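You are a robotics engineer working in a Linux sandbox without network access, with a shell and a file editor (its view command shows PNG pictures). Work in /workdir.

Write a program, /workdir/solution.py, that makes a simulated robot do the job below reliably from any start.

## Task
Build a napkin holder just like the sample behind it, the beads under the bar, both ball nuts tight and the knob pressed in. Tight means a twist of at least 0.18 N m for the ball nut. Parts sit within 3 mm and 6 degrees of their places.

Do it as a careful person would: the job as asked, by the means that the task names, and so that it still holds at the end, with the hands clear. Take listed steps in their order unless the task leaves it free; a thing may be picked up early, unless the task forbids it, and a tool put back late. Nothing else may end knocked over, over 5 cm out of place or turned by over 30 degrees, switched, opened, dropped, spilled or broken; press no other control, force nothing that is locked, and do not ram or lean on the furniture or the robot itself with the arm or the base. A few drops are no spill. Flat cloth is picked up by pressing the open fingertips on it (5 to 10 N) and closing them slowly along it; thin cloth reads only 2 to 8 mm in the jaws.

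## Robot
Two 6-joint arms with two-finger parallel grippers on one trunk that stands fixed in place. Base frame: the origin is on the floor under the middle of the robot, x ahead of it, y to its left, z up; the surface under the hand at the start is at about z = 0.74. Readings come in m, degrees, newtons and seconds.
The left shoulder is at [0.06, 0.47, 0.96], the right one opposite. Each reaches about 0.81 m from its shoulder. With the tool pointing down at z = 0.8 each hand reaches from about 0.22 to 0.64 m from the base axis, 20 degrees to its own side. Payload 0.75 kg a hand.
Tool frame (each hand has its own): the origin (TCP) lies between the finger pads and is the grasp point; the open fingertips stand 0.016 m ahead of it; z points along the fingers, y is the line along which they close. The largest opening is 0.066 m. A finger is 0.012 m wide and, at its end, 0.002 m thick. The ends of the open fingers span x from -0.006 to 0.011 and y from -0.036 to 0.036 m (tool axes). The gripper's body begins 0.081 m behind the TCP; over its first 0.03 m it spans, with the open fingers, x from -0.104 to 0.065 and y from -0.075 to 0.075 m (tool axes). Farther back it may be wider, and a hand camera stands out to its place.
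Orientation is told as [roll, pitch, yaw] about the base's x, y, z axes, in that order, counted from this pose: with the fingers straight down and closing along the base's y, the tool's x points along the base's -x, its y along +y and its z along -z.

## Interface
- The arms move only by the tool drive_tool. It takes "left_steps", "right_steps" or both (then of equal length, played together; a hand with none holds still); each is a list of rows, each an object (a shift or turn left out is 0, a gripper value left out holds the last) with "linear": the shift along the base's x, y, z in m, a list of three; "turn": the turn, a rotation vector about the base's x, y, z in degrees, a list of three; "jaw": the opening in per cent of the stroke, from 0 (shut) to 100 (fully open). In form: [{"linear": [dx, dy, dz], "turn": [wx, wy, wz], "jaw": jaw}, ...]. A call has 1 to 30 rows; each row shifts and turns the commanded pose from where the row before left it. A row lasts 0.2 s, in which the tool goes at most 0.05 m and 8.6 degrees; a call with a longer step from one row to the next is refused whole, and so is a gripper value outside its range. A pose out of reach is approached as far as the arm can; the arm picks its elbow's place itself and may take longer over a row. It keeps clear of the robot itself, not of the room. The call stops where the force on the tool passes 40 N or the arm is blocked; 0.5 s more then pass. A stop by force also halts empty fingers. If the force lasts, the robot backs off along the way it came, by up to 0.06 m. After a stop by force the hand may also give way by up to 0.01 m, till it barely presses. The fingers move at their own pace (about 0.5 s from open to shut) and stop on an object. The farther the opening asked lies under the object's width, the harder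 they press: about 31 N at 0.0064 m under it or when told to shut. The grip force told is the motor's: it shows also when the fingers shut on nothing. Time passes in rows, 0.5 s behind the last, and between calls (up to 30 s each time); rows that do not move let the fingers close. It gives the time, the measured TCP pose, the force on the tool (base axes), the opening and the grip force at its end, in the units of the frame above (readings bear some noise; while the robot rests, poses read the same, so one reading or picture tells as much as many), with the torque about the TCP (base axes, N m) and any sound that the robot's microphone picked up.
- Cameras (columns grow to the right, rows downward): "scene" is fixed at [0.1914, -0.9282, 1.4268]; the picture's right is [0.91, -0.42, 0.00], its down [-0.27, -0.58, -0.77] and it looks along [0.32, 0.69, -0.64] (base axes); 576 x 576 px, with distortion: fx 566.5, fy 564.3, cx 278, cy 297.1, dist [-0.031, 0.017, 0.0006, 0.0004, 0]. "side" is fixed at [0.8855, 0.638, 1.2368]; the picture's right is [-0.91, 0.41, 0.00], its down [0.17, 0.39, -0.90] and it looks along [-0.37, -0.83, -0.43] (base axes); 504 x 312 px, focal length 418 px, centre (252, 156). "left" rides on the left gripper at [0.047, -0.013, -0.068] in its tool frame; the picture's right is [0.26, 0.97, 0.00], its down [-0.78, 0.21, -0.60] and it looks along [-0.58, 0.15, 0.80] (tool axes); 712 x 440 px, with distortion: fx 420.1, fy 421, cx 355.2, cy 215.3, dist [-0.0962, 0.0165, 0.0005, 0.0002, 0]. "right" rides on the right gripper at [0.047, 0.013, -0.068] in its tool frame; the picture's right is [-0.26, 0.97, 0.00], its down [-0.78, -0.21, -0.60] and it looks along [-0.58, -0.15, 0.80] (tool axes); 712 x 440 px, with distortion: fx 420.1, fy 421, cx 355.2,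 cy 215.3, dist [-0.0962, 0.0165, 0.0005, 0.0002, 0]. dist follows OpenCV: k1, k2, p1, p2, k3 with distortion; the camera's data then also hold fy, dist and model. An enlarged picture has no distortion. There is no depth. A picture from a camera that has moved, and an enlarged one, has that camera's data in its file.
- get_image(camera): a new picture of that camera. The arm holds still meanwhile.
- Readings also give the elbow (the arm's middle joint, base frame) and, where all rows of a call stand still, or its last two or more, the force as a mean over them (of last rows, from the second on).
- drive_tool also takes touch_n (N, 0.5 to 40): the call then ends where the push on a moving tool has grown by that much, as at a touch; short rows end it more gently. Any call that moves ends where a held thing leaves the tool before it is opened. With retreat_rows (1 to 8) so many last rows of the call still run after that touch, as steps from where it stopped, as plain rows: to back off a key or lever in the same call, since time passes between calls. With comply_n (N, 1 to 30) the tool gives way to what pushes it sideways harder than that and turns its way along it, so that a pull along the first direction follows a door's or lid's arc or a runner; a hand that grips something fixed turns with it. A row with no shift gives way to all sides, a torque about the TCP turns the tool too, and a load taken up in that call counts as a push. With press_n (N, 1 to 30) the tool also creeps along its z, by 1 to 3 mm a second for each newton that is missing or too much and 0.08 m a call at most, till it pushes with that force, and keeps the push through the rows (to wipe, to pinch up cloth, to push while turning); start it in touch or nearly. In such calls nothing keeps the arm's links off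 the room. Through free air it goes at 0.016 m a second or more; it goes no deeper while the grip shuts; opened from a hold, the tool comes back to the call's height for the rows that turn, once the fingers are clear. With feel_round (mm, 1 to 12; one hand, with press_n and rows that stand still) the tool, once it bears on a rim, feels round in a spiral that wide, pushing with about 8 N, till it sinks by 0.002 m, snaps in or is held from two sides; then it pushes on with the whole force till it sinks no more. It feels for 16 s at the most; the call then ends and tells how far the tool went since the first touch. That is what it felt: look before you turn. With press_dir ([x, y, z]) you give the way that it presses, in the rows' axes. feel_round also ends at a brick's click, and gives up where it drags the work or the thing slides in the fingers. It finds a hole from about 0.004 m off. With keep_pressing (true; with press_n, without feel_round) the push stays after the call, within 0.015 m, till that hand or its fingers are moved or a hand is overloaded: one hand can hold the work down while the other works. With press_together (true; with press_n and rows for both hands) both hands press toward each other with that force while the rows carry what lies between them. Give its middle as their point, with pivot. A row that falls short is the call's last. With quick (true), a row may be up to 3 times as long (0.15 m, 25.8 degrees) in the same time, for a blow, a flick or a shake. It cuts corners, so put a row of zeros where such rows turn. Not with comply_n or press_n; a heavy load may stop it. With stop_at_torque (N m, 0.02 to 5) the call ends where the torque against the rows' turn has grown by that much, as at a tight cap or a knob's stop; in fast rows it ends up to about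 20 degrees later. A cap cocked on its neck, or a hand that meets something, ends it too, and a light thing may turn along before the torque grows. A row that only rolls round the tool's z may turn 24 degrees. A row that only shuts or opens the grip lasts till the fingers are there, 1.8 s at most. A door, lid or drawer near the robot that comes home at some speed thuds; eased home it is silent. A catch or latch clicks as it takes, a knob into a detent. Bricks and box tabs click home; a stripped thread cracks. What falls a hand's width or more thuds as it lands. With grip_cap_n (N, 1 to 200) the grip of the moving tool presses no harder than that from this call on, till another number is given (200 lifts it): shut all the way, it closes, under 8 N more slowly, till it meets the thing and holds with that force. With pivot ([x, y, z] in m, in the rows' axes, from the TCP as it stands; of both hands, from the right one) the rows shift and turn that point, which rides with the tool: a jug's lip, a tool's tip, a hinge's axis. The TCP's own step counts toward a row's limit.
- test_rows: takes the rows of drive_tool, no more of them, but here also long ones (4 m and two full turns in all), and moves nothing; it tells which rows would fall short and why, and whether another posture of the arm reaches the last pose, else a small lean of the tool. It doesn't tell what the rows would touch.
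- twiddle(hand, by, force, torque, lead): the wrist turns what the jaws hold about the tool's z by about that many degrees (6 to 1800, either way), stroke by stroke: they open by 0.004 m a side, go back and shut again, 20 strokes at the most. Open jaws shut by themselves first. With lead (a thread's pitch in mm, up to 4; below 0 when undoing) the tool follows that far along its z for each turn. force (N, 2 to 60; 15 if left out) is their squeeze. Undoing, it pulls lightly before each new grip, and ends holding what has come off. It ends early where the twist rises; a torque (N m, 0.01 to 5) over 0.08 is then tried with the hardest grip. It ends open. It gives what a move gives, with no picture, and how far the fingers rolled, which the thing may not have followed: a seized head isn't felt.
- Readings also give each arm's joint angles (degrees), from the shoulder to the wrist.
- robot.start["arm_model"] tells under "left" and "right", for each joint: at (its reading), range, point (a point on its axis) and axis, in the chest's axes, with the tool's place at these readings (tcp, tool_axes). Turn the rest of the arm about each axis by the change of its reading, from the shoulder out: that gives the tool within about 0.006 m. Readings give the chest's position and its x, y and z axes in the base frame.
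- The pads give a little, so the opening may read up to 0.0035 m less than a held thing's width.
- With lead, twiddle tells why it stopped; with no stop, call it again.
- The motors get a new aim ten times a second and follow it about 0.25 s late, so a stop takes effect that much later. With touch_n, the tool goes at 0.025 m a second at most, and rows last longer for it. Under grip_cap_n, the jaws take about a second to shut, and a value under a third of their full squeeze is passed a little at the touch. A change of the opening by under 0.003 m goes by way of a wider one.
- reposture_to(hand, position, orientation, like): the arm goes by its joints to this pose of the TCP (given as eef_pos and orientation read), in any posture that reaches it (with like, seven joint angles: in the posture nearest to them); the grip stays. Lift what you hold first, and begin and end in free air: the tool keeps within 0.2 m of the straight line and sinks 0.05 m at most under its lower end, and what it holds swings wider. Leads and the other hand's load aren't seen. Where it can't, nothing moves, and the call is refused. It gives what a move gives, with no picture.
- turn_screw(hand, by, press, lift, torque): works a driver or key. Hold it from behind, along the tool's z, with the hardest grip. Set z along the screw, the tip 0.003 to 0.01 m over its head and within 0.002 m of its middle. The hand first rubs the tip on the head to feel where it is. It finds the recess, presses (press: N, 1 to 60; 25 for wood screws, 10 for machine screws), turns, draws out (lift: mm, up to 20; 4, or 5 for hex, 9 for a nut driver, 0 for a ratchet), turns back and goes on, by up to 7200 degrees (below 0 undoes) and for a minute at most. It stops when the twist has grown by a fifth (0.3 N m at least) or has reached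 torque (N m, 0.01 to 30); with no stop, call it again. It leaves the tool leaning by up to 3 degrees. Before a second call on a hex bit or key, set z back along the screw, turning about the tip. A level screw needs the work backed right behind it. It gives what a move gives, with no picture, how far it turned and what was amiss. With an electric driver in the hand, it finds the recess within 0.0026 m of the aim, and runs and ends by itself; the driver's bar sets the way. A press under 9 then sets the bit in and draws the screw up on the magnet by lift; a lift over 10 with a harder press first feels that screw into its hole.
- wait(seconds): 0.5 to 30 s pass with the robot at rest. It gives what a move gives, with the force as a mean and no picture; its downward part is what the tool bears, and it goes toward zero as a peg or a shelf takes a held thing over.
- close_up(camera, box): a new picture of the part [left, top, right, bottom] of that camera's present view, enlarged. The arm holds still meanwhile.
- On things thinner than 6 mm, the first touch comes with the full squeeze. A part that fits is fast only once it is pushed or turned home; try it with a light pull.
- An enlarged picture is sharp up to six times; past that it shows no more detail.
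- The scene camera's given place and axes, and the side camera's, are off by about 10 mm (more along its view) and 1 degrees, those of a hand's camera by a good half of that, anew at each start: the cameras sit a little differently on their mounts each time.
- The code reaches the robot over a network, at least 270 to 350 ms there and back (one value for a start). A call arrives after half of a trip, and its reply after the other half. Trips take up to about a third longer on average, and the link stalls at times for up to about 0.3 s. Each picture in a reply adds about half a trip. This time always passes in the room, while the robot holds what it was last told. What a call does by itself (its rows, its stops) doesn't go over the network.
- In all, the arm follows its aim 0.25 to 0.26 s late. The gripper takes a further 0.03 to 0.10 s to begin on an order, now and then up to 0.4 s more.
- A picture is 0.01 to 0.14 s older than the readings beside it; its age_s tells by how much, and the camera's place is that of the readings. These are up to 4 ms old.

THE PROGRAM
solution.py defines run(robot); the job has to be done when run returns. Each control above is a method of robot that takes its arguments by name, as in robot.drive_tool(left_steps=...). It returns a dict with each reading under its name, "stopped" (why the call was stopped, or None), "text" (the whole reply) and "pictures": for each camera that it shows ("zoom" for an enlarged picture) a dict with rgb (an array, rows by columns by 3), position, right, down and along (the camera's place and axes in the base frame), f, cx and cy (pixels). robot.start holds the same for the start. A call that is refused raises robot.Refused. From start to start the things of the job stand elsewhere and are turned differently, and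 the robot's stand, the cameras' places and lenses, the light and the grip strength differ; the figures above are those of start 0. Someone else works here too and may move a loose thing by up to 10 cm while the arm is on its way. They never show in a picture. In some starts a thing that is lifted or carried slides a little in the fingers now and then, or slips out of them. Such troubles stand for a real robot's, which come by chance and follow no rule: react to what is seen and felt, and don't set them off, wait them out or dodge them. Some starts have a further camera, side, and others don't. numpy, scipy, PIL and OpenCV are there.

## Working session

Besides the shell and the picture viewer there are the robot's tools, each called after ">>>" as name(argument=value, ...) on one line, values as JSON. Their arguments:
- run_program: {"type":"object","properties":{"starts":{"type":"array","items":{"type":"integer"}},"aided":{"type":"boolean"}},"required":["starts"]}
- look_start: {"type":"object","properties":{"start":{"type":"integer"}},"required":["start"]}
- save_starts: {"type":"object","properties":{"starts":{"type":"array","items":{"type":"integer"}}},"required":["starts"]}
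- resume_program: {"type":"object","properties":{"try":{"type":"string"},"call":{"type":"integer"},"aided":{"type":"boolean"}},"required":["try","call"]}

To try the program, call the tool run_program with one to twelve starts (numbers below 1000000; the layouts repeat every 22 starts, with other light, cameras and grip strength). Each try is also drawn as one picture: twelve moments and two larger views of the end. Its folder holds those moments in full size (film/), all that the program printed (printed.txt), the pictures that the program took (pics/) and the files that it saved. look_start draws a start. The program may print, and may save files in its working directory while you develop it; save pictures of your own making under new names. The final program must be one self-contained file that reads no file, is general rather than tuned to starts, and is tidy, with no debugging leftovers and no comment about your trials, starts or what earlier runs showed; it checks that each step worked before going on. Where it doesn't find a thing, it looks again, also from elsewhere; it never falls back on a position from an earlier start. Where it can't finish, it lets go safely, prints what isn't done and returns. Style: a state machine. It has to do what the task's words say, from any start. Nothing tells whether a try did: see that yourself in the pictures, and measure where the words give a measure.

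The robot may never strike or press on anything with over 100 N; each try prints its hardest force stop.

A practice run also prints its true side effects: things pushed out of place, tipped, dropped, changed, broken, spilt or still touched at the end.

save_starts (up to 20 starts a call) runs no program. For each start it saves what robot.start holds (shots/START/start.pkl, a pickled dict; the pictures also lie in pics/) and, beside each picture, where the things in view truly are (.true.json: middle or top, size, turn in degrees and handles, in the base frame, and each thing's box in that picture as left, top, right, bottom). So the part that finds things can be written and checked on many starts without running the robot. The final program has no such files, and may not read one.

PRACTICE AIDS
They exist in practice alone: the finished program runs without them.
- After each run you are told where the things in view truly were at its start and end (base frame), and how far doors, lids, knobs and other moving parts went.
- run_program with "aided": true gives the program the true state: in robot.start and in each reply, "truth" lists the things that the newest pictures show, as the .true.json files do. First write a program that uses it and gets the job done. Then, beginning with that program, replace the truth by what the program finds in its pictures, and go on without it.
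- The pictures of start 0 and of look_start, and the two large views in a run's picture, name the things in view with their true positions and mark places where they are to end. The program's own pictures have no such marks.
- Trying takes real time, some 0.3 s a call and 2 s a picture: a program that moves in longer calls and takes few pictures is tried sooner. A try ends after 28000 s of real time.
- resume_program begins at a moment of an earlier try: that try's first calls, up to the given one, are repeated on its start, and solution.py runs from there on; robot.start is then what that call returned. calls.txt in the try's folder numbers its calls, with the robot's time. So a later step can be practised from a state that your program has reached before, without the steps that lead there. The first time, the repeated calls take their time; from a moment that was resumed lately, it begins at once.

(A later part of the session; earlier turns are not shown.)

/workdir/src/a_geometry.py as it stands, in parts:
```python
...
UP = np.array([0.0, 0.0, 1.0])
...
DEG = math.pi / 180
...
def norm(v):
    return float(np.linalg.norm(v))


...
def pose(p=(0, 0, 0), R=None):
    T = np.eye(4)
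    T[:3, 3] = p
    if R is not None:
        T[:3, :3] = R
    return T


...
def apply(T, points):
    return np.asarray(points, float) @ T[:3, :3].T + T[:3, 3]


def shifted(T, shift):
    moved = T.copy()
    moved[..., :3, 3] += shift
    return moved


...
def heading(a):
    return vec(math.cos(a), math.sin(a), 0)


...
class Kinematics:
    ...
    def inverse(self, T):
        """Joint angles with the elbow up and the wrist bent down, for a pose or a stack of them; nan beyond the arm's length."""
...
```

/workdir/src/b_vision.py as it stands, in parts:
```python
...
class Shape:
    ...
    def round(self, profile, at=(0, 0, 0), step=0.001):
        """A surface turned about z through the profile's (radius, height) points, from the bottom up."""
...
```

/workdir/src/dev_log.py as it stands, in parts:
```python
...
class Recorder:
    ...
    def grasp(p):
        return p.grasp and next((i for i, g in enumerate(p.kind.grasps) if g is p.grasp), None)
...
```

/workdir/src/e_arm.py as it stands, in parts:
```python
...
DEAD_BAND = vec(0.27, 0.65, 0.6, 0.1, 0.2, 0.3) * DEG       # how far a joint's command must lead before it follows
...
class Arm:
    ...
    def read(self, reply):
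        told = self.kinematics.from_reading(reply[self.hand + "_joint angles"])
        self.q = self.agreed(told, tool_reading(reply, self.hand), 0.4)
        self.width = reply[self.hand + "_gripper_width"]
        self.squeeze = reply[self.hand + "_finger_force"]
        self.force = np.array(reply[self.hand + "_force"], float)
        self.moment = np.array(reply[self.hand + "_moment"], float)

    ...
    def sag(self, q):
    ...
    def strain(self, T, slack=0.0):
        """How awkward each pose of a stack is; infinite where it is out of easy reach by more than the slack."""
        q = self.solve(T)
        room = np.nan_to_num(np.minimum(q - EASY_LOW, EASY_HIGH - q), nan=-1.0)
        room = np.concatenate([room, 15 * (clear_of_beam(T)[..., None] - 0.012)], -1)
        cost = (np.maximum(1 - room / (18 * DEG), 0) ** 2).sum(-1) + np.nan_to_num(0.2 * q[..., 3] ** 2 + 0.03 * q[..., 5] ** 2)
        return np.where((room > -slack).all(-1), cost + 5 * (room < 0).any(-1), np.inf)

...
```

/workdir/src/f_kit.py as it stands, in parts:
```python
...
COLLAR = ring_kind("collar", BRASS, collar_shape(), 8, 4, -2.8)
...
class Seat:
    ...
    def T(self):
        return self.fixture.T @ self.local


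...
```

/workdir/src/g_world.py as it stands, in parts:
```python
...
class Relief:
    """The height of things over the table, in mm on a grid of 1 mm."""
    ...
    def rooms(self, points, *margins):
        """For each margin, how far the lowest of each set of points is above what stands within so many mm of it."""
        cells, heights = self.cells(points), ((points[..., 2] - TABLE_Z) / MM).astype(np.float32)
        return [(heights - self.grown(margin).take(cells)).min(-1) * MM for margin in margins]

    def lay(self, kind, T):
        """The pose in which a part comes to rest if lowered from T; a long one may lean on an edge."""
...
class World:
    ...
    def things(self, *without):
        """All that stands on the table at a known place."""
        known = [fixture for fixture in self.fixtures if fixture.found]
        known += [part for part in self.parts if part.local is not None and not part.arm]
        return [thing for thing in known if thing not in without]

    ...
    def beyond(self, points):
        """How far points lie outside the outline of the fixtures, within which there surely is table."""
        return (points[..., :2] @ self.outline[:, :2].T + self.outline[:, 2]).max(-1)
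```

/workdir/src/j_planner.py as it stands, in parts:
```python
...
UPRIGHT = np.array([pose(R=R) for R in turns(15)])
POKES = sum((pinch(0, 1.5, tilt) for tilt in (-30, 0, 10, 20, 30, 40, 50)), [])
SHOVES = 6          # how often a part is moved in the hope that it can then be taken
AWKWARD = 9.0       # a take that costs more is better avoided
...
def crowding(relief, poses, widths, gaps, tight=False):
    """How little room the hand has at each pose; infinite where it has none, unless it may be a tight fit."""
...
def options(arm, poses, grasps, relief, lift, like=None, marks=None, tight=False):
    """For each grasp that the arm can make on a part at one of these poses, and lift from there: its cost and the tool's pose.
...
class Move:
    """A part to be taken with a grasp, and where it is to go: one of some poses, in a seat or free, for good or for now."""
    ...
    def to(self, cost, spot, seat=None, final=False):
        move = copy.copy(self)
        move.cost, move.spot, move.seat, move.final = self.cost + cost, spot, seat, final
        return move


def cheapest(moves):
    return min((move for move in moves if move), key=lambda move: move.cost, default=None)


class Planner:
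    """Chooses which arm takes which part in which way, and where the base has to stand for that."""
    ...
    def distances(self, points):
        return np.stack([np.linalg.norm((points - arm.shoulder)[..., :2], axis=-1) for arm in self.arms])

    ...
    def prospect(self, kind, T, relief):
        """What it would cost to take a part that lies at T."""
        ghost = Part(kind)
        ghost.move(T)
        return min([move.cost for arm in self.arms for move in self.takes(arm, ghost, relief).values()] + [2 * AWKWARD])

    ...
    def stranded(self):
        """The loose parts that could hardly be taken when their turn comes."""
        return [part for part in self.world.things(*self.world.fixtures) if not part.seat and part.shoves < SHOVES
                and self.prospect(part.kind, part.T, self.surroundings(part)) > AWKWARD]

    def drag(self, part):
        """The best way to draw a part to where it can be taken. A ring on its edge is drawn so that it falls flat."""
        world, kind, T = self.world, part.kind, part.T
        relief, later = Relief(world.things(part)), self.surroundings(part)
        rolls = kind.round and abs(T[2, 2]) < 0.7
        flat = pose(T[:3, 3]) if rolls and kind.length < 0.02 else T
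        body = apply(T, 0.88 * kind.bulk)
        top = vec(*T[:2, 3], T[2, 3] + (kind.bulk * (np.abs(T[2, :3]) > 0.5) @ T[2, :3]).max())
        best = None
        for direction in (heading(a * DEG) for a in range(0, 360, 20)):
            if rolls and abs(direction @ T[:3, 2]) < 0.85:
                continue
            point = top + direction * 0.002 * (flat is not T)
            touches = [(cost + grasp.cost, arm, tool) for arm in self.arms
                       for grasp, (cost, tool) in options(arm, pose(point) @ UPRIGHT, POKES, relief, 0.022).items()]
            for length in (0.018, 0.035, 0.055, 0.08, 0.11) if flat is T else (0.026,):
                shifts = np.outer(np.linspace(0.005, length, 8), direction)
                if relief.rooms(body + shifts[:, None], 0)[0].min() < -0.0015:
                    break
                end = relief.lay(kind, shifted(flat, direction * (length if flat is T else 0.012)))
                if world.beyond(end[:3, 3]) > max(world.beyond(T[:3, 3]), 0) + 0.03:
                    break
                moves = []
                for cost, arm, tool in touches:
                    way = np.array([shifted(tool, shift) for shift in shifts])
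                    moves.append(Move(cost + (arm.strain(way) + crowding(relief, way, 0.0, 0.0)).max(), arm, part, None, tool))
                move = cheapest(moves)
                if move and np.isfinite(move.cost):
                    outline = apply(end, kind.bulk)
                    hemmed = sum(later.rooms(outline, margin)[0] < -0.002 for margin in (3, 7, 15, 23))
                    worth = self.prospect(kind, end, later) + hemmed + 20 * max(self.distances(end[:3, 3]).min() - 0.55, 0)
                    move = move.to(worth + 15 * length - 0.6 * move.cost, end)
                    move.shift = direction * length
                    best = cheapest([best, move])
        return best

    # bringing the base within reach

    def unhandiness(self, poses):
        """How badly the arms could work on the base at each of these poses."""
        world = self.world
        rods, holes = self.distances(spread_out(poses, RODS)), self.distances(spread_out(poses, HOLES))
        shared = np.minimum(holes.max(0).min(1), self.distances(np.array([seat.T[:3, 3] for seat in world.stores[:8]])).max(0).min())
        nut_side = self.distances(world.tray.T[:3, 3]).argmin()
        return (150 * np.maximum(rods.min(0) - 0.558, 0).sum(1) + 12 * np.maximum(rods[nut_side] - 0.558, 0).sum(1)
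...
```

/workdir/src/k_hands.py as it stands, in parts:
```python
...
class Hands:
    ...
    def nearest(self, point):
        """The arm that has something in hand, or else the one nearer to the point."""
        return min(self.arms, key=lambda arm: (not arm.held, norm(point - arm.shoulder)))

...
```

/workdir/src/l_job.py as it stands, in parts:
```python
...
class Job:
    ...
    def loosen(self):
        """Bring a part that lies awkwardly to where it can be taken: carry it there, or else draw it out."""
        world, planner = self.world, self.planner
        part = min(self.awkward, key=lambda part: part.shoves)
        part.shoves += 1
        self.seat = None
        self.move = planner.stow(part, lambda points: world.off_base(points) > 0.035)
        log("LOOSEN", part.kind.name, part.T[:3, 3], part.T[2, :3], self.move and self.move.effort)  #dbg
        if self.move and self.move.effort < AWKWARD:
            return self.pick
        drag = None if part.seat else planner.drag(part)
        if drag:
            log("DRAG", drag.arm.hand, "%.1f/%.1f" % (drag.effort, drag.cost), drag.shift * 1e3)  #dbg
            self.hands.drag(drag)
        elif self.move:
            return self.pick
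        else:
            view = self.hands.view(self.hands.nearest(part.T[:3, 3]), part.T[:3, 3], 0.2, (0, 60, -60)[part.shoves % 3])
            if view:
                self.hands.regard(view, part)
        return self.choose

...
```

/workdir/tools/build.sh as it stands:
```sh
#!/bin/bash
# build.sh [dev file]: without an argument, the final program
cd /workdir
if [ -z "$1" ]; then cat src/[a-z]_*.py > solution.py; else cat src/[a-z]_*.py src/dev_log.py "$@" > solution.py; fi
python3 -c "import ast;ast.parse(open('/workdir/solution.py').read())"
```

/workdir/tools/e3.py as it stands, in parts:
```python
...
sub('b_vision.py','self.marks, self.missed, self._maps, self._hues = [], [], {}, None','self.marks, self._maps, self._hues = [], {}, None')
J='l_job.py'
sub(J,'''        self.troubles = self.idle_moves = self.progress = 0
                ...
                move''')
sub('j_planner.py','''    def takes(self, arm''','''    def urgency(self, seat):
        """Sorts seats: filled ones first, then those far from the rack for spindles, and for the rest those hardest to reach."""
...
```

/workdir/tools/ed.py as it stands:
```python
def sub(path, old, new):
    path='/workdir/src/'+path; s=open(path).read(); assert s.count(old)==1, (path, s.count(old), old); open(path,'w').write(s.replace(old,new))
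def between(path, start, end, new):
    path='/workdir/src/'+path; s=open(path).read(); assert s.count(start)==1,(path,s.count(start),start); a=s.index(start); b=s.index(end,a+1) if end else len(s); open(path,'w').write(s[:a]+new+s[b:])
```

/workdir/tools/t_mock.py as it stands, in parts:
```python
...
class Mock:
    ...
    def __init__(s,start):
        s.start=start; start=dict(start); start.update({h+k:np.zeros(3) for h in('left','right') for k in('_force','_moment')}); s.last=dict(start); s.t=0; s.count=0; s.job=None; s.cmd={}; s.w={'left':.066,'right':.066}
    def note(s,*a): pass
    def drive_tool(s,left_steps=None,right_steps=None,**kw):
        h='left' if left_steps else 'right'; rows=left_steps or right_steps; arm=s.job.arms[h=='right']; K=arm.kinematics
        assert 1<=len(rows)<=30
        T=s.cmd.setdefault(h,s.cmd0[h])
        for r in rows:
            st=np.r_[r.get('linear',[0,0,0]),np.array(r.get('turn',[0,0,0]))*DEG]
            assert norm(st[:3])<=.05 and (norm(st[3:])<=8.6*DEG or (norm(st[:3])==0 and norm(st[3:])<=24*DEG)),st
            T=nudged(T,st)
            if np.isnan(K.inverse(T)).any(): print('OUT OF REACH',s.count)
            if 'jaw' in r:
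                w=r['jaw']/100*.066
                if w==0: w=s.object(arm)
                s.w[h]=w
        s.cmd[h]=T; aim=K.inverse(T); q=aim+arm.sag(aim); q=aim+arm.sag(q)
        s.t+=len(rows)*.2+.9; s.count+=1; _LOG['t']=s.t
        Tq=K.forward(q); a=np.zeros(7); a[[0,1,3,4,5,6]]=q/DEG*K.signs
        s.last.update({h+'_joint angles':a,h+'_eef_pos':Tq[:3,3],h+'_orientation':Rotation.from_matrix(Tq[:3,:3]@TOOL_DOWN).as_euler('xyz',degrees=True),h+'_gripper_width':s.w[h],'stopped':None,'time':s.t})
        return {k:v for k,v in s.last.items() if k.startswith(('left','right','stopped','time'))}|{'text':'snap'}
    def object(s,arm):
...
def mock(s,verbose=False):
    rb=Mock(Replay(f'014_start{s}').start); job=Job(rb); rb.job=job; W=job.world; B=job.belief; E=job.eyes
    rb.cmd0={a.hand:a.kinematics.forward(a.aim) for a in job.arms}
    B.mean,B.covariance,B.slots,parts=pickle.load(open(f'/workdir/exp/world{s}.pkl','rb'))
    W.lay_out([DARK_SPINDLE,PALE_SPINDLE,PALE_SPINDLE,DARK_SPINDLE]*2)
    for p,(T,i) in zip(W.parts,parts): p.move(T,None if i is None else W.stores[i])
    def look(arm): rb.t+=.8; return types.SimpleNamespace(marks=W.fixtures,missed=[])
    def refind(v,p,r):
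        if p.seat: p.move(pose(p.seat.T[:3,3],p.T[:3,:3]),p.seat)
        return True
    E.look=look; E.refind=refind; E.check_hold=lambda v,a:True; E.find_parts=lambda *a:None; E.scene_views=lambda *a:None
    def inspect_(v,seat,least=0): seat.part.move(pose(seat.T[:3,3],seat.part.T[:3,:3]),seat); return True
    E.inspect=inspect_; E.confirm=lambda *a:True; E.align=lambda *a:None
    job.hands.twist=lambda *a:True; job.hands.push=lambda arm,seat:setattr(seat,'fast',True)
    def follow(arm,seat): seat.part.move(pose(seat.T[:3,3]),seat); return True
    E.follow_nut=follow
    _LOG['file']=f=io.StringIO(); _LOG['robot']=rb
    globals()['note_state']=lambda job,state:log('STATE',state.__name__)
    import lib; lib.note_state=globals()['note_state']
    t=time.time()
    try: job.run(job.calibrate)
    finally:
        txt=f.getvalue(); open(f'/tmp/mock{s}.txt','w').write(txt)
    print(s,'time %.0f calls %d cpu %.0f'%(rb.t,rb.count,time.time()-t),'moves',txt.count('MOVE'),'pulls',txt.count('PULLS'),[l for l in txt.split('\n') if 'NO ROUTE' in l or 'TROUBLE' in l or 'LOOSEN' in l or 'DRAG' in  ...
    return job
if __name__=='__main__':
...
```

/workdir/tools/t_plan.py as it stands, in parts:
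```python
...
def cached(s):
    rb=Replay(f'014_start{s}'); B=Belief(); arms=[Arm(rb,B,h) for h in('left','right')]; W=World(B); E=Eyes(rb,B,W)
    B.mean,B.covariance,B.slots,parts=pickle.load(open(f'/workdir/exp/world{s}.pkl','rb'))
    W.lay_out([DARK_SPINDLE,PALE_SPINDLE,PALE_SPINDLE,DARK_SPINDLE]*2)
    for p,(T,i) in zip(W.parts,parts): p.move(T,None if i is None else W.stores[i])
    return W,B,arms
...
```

```bash
cd /workdir/tools; python3 - <<'E'
s=open('t_mock.py').read()
s=s.replace("""            if np.isnan(K.inverse(T)).any(): print('OUT OF REACH',s.count)
""","""            aim=K.inverse(T)
            if np.isnan(aim).any(): print('OUT OF REACH',s.count)
            else:
                q=s.q.setdefault(h,arm.q); free=aim+arm.sag(q); q=s.q[h]=np.clip(q,free-DEAD_BAND,free+DEAD_BAND)
""").replace("s.cmd[h]=T; aim=K.inverse(T); q=aim+arm.sag(aim); q=aim+arm.sag(q)","s.cmd[h]=T; q=s.q[h]").replace("s.cmd={};","s.cmd={}; s.q={};")
s=s.replace("[l for l in txt.split('\\n') if 'NO ROUTE' in l or 'TROUBLE' in l or 'LOOSEN' in l or 'DRAG' in l])","list(dict.fromkeys(l.split('] ',1)[1][:60] for l in txt.split('\\n') if 'NO ROUTE' in l or 'TROUBLE' in l or 'LOOSEN' in l or 'DRAG' in l)),file=sys.stderr)")
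open('t_mock.py','w').write(s)
E
cat > t_dr.py <<'E'
from t_plan import *
for s in (14,17):
    W,B,arms=cached(s); P=Planner(W,arms)
    p=next(p for p in W.parts if p.kind is COLLAR and abs(p.T[2,2])<.5 and p.T[0,3]>.55)
    relief=Relief(W.things(p)); T=p.T
    for a in arms:
        print(s,a.hand,[(round(c,1)) for c,t in options(a,pose(T[:3,3]+UP*.008)@UPRIGHT,POKES,relief,.022).values()])
    d=T[:3,2]*np.sign(T[0,2]); body=apply(T,.88*p.kind.bulk); print(d,relief.rooms(body+np.outer(np.linspace(.005,.026,8),d)[:,None],0)[0]*1e3, W.beyond(T[:3,3]), (p.kind.bulk*(np.abs(T[2,:3])>.5)@T[2,:3]).max(),T[2,:3])
    print([ (q.kind.name, (q.T-T)[:3,3]*1e3) for q in W.parts if q is not p and norm((q.T-T)[:3,3])<.1])
E
python3 t_dr.py
```

```text
14 left [np.float64(2.2), np.float64(2.4), np.float64(2.1), np.float64(2.9)]
14 right []
[ 0.99 -0.12  0.  ] [1.26 1.26 1.26 1.26 1.26 1.26 1.26 1.26] -0.18273916006626667 0.007608452118394045 [0. 1. 0.]
[]
17 left [np.float64(1.6), np.float64(1.4), np.float64(1.6), np.float64(2.9)]
17 right []
[1.   0.08 0.  ] [1.27 1.27 1.27 1.27 1.27 1.27 1.27 1.27] -0.14090707493901267 0.007608452122658982 [0. 1. 0.]
[('name plate', array([-45.82,  45.01,  25.84]))]
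```

```bash
cd /workdir/tools; cat >> t_dr.py <<'E'
    m=P.drag(p); print(m and (m.cost,m.shift))
    a=arms[0]
    for g,(c,tool) in options(a,pose(T[:3,3]+UP*.008)@UPRIGHT,POKES,relief,.022).items():
        way=np.array([shifted(tool,x) for x in np.outer(np.linspace(.005,.026,4),d)]); print(a.strain(way),crowding(relief,way,0.,0.))
E
python3 t_dr.py | grep -v "^1[47]\|^\[\]" | head -8
```

```text
[ 0.99 -0.12  0.  ] [1.26 1.26 1.26 1.26 1.26 1.26 1.26 1.26] -0.18273916006626667 0.007608452118394045 [0. 1. 0.]
None
[inf inf inf inf] [0. 0. 0. 0.]
[0.9 inf inf inf] [inf inf inf inf]
[0.61 0.69 0.78 0.9 ] [ 1. inf inf inf]
[0.99 1.03 1.08 1.14] [ 1. inf inf inf]
[1.   0.08 0.  ] [1.27 1.27 1.27 1.27 1.27 1.27 1.27 1.27] -0.14090707493901267 0.007608452122658982 [0. 1. 0.]
[('name plate', array([-45.82,  45.01,  25.84]))]
```

```bash
cd /workdir/tools; cat > e4.py <<'E'
from ed import *
P='j_planner.py'
between(P,'''        rolls = kind.round and abs(T[2, 2]) < 0.7
''','''    # bringing the base within reach''','''        rolls = kind.round and abs(T[2, 2]) < 0.7
        topples, body = rolls and kind.length < 0.02, apply(T, 0.88 * kind.bulk)
        top = T[:3, 3] + UP * (kind.bulk * (np.abs(T[2, :3]) > 0.5) @ T[2, :3]).max()
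        touches = np.vstack([pose(top) @ UPRIGHT @ grasp.T for grasp in POKES])
        best = None
        for direction in (heading(a * DEG) for a in range(0, 360, 20)):
            if rolls and abs(direction @ T[:3, 2]) < 0.85:
                continue
            tools, effort = shifted(touches, direction * 0.002 * topples), 0.0
            for step in range(4 if topples else 13):
                shift = direction * 0.009 * step
                way = shifted(tools, shift)
                strain = [arm.strain(way) + arm.strain(shifted(way, UP * 0.035)) for arm in self.arms]
                effort = np.maximum(effort, strain + crowding(relief, way, 0.0, 0.0) + 1 + way[:, 2, 2])
                if (np.isinf(effort.min()) or step and relief.rooms(body + shift, 0)[0] < -0.0015
                        or world.beyond(top + shift) > max(world.beyond(top), 0) + 0.03):
                    break
                if step in ((3,) if topples else (2, 4, 6, 9, 12)):
                    end = relief.lay(kind, pose(top + shift / 2) if topples else shifted(T, shift))
                    hemmed = sum(later.rooms(apply(end, kind.bulk), margin)[0] < -0.002 for margin in (3, 7, 15, 23))
                    far = max(self.distances(end[:3, 3]).min() - 0.55, 0)
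                    which, touch = np.unravel_index(effort.argmin(), effort.shape)
                    move = Move(0.5 * effort.min(), self.arms[which], part, None, tools[touch])
                    move.shift = shift
                    best = cheapest([best, move.to(self.prospect(kind, end, later) + hemmed + 20 * far + 15 * norm(shift), end)])
        return best

''')
sub(P,'SHOVES = 6  ','SHOVES = 10 ')
sub(P,'''if not part.seat and part.shoves < SHOVES
''','''if not part.seat and part.shoves < 4
''')
sub('l_job.py','''        else:
            view = self.hands.view(self.hands.nearest(part.T[:3, 3]), part.T[:3, 3], 0.2, (0, 60, -60)[part.shoves % 3])''','''        else:
            part.shoves += 1
            view = self.hands.view(self.hands.nearest(part.T[:3, 3]), part.T[:3, 3], 0.2, (0, 60, -60)[part.shoves % 3])''')
E
python3 e4.py; cd ..; tools/build.sh exp/empty.py; cd tools; for s in 3 12 14 15 17 19; do echo $s; done | OMP_NUM_THREADS=1 xargs -P 2 -n1 python3 t_mock.py 2>&1 >/dev/null | cut -c1-600
```

```text
12 time 975 calls 396 cpu 15 moves 24 pulls 1 ['LOOSEN collar [ 0.57 -0.04  0.74] [0. 0. 1.] 2.94']
3 time 1025 calls 412 cpu 19 moves 24 pulls 1 ['LOOSEN rail [ 0.32 -0.38  0.75] [ 0. -0.  1.] None', 'DRAG right 0.1/1.0 [-27.58  23.14   0.  ]', 'LOOSEN collar [ 0.55 -0.02  0.75] [-0.  1. -0.] None', 'DRAG right 0.5/23.0 [ -4.69 -26.59   0.  ]', 'LOOSEN collar [ 0.55 -0.03  0.74] [0. 0. 1.] 3.345']
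14 time 890 calls 364 cpu 16 moves 21 pulls 2 ['LOOSEN collar [0.57 0.05 0.75] [0. 1. 0.] None', 'NO ROUTE collar', 'DRAG left 0.7/9.8 [25.37  9.23  0.  ]']
15 time 972 calls 380 cpu 15 moves 23 pulls 1 ['LOOSEN collar [0.31 0.25 0.75] [0. 1. 0.] 10.649', 'DRAG left 0.0/2.5 [-27.   0.   0.]']
17 time 914 calls 367 cpu 14 moves 22 pulls 1 ['LOOSEN collar [0.6  0.12 0.75] [0. 1. 0.] None', 'DRAG left 0.9/7.8 [25.37  9.23  0.  ]']
19 time 951 calls 388 cpu 15 moves 24 pulls 1 ['LOOSEN collar [0.6  0.22 0.74] [-0. -0.  1.] None', 'DRAG left 3.4/5.5 [-27.58  23.14   0.  ]']
```

```bash
cd /workdir; ls; wc -l src/*.py; ls exp tools; ls runs 2>/dev/null | tail -5
```

```text
bak
exp
pics
runs
shots
solution.py
src
start0
tools
view
   171 src/a_geometry.py
   486 src/b_vision.py
   128 src/c_shapes.py
    73 src/d_calibration.py
   146 src/dev_log.py
   238 src/e_arm.py
   153 src/f_kit.py
   198 src/g_world.py
   108 src/h_finding.py
   245 src/i_eyes.py
   321 src/j_planner.py
   443 src/k_hands.py
   295 src/l_job.py
  3005 total
exp:
calib.py
common.py
d1.py
d2.py
d3.py
d4.py
e1.py
e2.py
e3.py
e4.py
empty.py
n1.py
n2.py
n3.py
s1.py
self.npy
world11.pkl
world12.pkl
world13.pkl
world14.pkl
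world15.pkl
world16.pkl
world17.pkl
world18.pkl
world19.pkl
world20.pkl
world21.pkl
world3.pkl

tools:
build.sh
e1.py
e2.py
e3.py
e4.py
ed.py
lg.sh
lib.py
logs.py
m.py
m2.py
mont.py
t_all.py
t_base.py
t_bead.py
t_c.py
t_cache.py
t_cal.py
t_cal2.py
t_calls.py
t_cmd.py
t_col.py
t_depth.py
t_dr.py
t_ekf.py
t_f3.py
t_fing.py
t_fing0.py
t_fing2.py
t_fix.py
t_fric.py
t_fric2.py
t_g.py
t_geo.py
t_j.py
t_k.py
t_kin.py
t_mask.py
t_mock.py
t_n.py
t_nr.py
t_o.py
t_parts.py
t_piv.py
t_pl.py
t_plan.py
t_pnp.py
t_prof.py
t_q.py
t_replay.py
t_roll.py
t_self.py
t_self2.py
t_sp.py
t_sp2.py
t_top.py
t_v.py
t_v2.py
t_z.py
truth.py
021_start6
022_start1
022_start18
022_start28
022_start6
```

```bash
cd /workdir; cat src/l_job.py
```

```text
# ---------------------------------------------------------------- the job

PATIENCE = 9        # how many troubles in a row are borne before the job is given up
PULLS = 14          # how often the base is drawn or its way cleared, at the most


class Job:
    """The state machine: each state is a method that returns the next one."""

    def __init__(self, robot):
        self.robot, self.belief = robot, Belief()
        self.arms = [Arm(robot, self.belief, hand) for hand in ("left", "right")]
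        self.world = World(self.belief)
        self.eyes = Eyes(robot, self.belief, self.world)
        self.planner = Planner(self.world, self.arms)
        self.hands = Hands(self.world, self.eyes, self.planner)
        self.move = self.seat = self.arm = None
        self.troubles = self.idle_moves = self.progress = self.pulls = 0
        self.awkward, self.doubtful = [], []

    def run(self, state):
        while state:
            try:
                note_state(self, state)  #dbg
                state = state()
            except (Trouble, self.robot.Refused) as trouble:
                print(trouble)
                log("TROUBLE", trouble)  #dbg
                self.troubles += 1
                state = None if state == self.leave else self.recover if self.troubles < PATIENCE else self.leave

    # getting one's bearings

    def survey(self):
        """Take the arms out of the way, find the fixtures and read the sample."""
        world, eyes = self.world, self.eyes
        for arm in self.arms:
            eyes.learn_mount(arm, None if self.troubles else self.robot.start["pictures"][arm.hand])
            self.hands.park(arm)
        views = eyes.scene_views(WORK if self.troubles else None)
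        for fixture in (world.sample, world.rack, world.tray, world.base):
            eyes.align(views)
            if not eyes.find_fixture(fixture, views, eyes.scene_camera, ["scene"]):
                raise Trouble(f"the {fixture.name} was not found")
        world.lay_out([DARK_SPINDLE, PALE_SPINDLE, PALE_SPINDLE, DARK_SPINDLE] * 2)
        return self.calibrate

    def calibrate(self):
        """Let each hand see the fixtures from several sides, which tells the arm's errors and their exact places."""
        world = self.world
        for arm in [arm for arm in self.arms if arm.held] or self.arms[::-1]:
            side = -math.copysign(1, arm.shoulder[1])
            own = min(world.rack, world.tray, key=lambda fixture: norm(fixture.T[:3, 3] - arm.shoulder))
            for fixture, distance, turn, slope in ((own, 0.34, 0, 15), (world.base, 0.38, 0, 25), (world.base, 0.32, 70, 20),
                                                   (world.base, 0.32, -60, 30)):
                self.hands.view(arm, fixture.T[:3, 3], distance, turn * side, slope)
        return self.choose if any(arm.held for arm in self.arms) else self.take_stock

    def take_stock(self):
        """Make sure from the scene camera of where the fixtures and the loose parts are, and find those that are not there."""
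        world, eyes = self.world, self.eyes
        for arm in self.arms:
            self.hands.park(arm)
        views = eyes.scene_views(WORK)
        for fixture in world.fixtures[:3]:
            before = fixture.T
            if not eyes.confirm(fixture, views) and eyes.find_fixture(fixture, views, eyes.scene_camera, ["scene"]):
                if norm(difference(fixture.T, before) * vec(1, 1, 1, 0.1, 0.1, 0.1)) > 0.005:
                    return self.calibrate
            eyes.align(views)
        eyes.find_parts(views, [part for part in world.parts if not part.arm and not part.done], 0.07)
        return self.choose

    def search(self):
        """Look with the hands' cameras for the parts that are needed next and are nowhere to be seen."""
        world, eyes = self.world, self.eyes
        missing = world.missing
        places = [part.last_seen for part in missing if part.last_seen is not None] + [world.base.T[:3, 3]]
        grid = [vec(x, y, TRAY_Z) for x in (0.3, 0.48, 0.66) for y in np.arange(-0.66, 0.45, 0.18)]
        eyes.refuted.clear()
        for place in places + sorted(grid, key=lambda point: norm(point - places[0])):
            view = self.hands.view(self.hands.nearest(place), vec(*place[:2], TRAY_Z), 0.3, (0, 50, -50)[self.troubles % 3])
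            if view:
                eyes.find_seated(view, missing, world.stage)
                eyes.find_parts([view], [part for part in missing if part.local is None], 0.2, around(place, 0.15))
            if any(part.local is not None for part in missing):
                return self.choose
        self.troubles += PATIENCE // 3
        raise Trouble(f"a {missing[0].kind.name} is nowhere to be seen")

    def recover(self):
        """Get one's bearings again after a trouble. A part in hand stays over the table, and is to be taken anew."""
        world, eyes = self.world, self.eyes
        for arm in self.arms:
            arm.planned = arm.q
        if not world.parts:
            return self.survey
        fixture = self.seat.fixture if self.seat else world.base
        arm = self.hands.nearest(fixture.T[:3, 3])
        if not arm.held:
            return self.take_stock
        for turn in (0, 45, -45):
            view = self.hands.view(arm, fixture.T[:3, 3], 0.36, turn)
            if view and fixture in view.marks:
                arm.held.failed.append((arm, arm.held.grasp))
                arm.held.grasp = Grasp(arm.held.grasp.T, min(arm.held.grasp.width, arm.width + 0.002), fitting=False)
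                return self.choose
            if view and eyes.find_fixture(fixture, [view], arm.camera_function(arm.q), arm.names, around(fixture.T[:3, 3], 0.1)):
                return self.calibrate
        return self.take_stock

    # the work

    def choose(self):
        """Decide what to do next."""
        world, planner = self.world, self.planner
        done = sum(seat.done for seat in world.seats)
        if done > self.progress:
            self.progress, self.troubles, self.idle_moves = done, 0, 0
        self.idle_moves += 1
        if not world.stage or self.idle_moves > 40:
            return self.leave
        held = next((arm.held for arm in self.arms if arm.held), None)
        if not held and world.missing:
            return self.search
        if not held and not any(seat.part for seat in world.stage):
            if self.pulls < PULLS and planner.pulls():
                return self.shift_base
            self.awkward = [] if done else planner.stranded()
            if self.awkward:
                return self.loosen
        for seat in sorted(world.stage, key=planner.urgency):
            self.seat, self.arm = seat, None
            if seat.part and seat.part.kind is seat.kind and not held:
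                return self.screw if seat.kind is NUT and not seat.fast else self.check
            self.move = None if seat.part or held and held.kind is not seat.kind else planner.route(seat)
            if self.move:
                log("MOVE", seat.kind.name, self.move.arm.hand, "%.1f/%.1f" % (self.move.effort, self.move.cost), self.move.final,  #dbg
                    self.move.part.T[:3, 3], self.move.spot[:3, 3])  #dbg
                return self.carry if held else self.pick
        log("NO ROUTE", world.stage[0].kind.name)  #dbg
        if held:
            self.move = planner.stow(held)
            return self.carry if self.move else self.leave
        if self.pulls < PULLS and planner.pulls():
            return self.shift_base
        self.awkward = [part for part in world.parts if not part.done and part.shoves < SHOVES
                        and any(seat.kind is part.kind for seat in world.stage)]
        return self.loosen if self.awkward else self.leave

    def loosen(self):
        """Bring a part that lies awkwardly to where it can be taken: carry it there, or else draw it out."""
        world, planner = self.world, self.planner
        part = min(self.awkward, key=lambda part: part.shoves)
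        part.shoves += 1
        self.seat = None
        self.move = planner.stow(part, lambda points: world.off_base(points) > 0.035)
        log("LOOSEN", part.kind.name, part.T[:3, 3], part.T[2, :3], self.move and self.move.effort)  #dbg
        if self.move and self.move.effort < AWKWARD:
            return self.pick
        drag = None if part.seat else planner.drag(part)
        if drag:
            log("DRAG", drag.arm.hand, "%.1f/%.1f" % (drag.effort, drag.cost), drag.shift * 1e3)  #dbg
            self.hands.drag(drag)
        elif self.move:
            return self.pick
        else:
            part.shoves += 1
            view = self.hands.view(self.hands.nearest(part.T[:3, 3]), part.T[:3, 3], 0.2, (0, 60, -60)[part.shoves % 3])
            if view:
                self.hands.regard(view, part)
        return self.choose

    def shift_base(self):
        """Clear the way for the base, and draw it within reach."""
        world = self.world
        pulls = self.planner.pulls()
        self.pulls, self.seat = self.pulls + 1, None
        outline = np.vstack([apply(T, BASE_AREA) for _, T in pulls])
        swept = cKDTree(outline[:, :2])
        log("PULLS", [int(r) for r, _ in pulls], difference(pulls[-1][1], world.base.T) * U6)  #dbg
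        for part in world.things(*world.fixtures):
            points = apply(part.T, part.kind.bulk)
            if not part.seat and points[:, 2].min() < TABLE_Z + 0.012 and swept.query(points[:, :2])[0].min() < 0.012:
                self.move = self.planner.stow(part, lambda points: swept.query(points[..., :2])[0] > 0.03)
                if self.move:
                    return self.pick
        rod = pulls[0][0]
        arm = self.hands.pull(rod, [T for _, T in itertools.takewhile(lambda pull: pull[0] == rod, pulls[:5])])
        view = self.hands.view(arm, world.base.T[:3, 3], 0.3, 0, 20)
        log("base", difference(world.base.T, pulls[-1][1]) * U6)  #dbg
        if not view or world.base not in view.marks:
            raise Trouble("the base is not where it was drawn")
        return self.choose

    def pick(self):
        return self.carry if self.hands.pick(self.move) else self.choose

    def carry(self):
        move = self.move
        self.arm, self.seat = move.arm, move.seat
        if not move.seat:
            self.hands.set_down(move.arm, move.spot)
            return self.choose
        if move.part.kind is NUT:
            self.hands.start_nut(move.arm, move.seat)
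            return self.screw
        self.hands.put_in(move.arm, move.seat, move.final)
        return self.check if move.final else self.choose

    def screw(self):
        """Turn the nut, stroke by stroke, down its rod until it meets the collar."""
        seat, hands = self.seat, self.hands
        self.arm = self.arm or hands.reach_nut(seat)
        stopped = False
        for _ in range(16):
            hands.wind_back(self.arm, seat)
            if stopped and hands.height(seat.part, seat) < 0.0032:
                return self.tighten
            stopped = hands.stroke(self.arm)
        raise Trouble("the ball nut does not come down")

    def tighten(self):
        """Turn the nut on slowly until it withstands the full twist."""
        for press in (8, 8, 13, 13, 13):
            self.seat.fast = self.hands.wrench(self.arm, press)
            if self.seat.fast:
                return self.check
            self.hands.wind_back(self.arm, self.seat)
        raise Trouble("the ball nut does not come tight")

    def check(self):
        """See that the part sits all the way down in its seat, if need be from several sides."""
        seat, part, hands = self.seat, self.seat.part, self.hands
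        arm = self.arm or hands.nearest(seat.T[:3, 3])
        if self.arm:
            hands.rise(arm, 0.022)
        margin = 0.003 if seat.fast or seat.failures > 1 else 0.0016 if seat.push else 0.0022
        heights, located = [], False
        for turn in [None] * bool(self.arm) + [0, 60, -60]:
            view = self.eyes.look(arm) if turn is None else hands.view(arm, seat.T[:3, 3], 0.22, turn, 35)
            if view and seat.fixture in view.marks:
                located = True
                if self.eyes.inspect(view, seat):
                    heights.append(hands.height(part, seat))
                    log("CHECK", seat.kind.name, "%.1f" % (heights[-1] * 1e3))  #dbg
                    if -0.003 < heights[-1] < margin:
                        seat.done = part.kind is not KNOB or seat.fast or seat.failures > 1
                        return self.choose if seat.done else self.press
                    if len(heights) > 1 and min(heights) > 0:
                        break
        if heights and max(heights) > 0:
            return self.press
        if located:
            part.lose()
        raise Trouble(f"the {seat.kind.name} is not in its place")

    def press(self):
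        """Press home a part that stands too high, a long one on both its ends; if that does not help, put it in anew."""
        seat, part = self.seat, self.seat.part
        seat.failures += 1
        if seat.failures > 5 or part.kind is NUT:
            self.doubtful.append(seat)
            seat.done = True
            return self.choose
        if seat.failures == 3:
            part.move(part.T)
            return self.choose
        top = np.abs(part.T[2, :3]) @ part.kind.high
        for along in (-0.045, 0.045) if part.kind.length > 0.1 else (0.0,):
            self.arm = self.hands.poke(seat, apply(part.T, (along, 0, 0)) + UP * top)
        return self.check

    def leave(self):
        """Tell what is not done, put down what is in hand, and take the hands away."""
        undone = [seat.kind.name for seat in self.world.seats if not seat.done]
        if undone or not self.world.seats:
            print("Not done:", ", ".join(undone) or "the whole holder")
        for seat in self.doubtful:
            print(f"Not done: a {seat.kind.name} does not seem to sit all the way down")
        for arm in self.arms:
            arm.planned = arm.q
            if arm.held:
                move = self.planner.stow(arm.held)
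                self.hands.put_down(arm, move and move.spot)
        for arm in self.arms:
            self.hands.park(arm)


def run(robot):
    robot = record(robot)  #dbg
    job = Job(robot)
    job.run(dev_start(job))  #dbg
```

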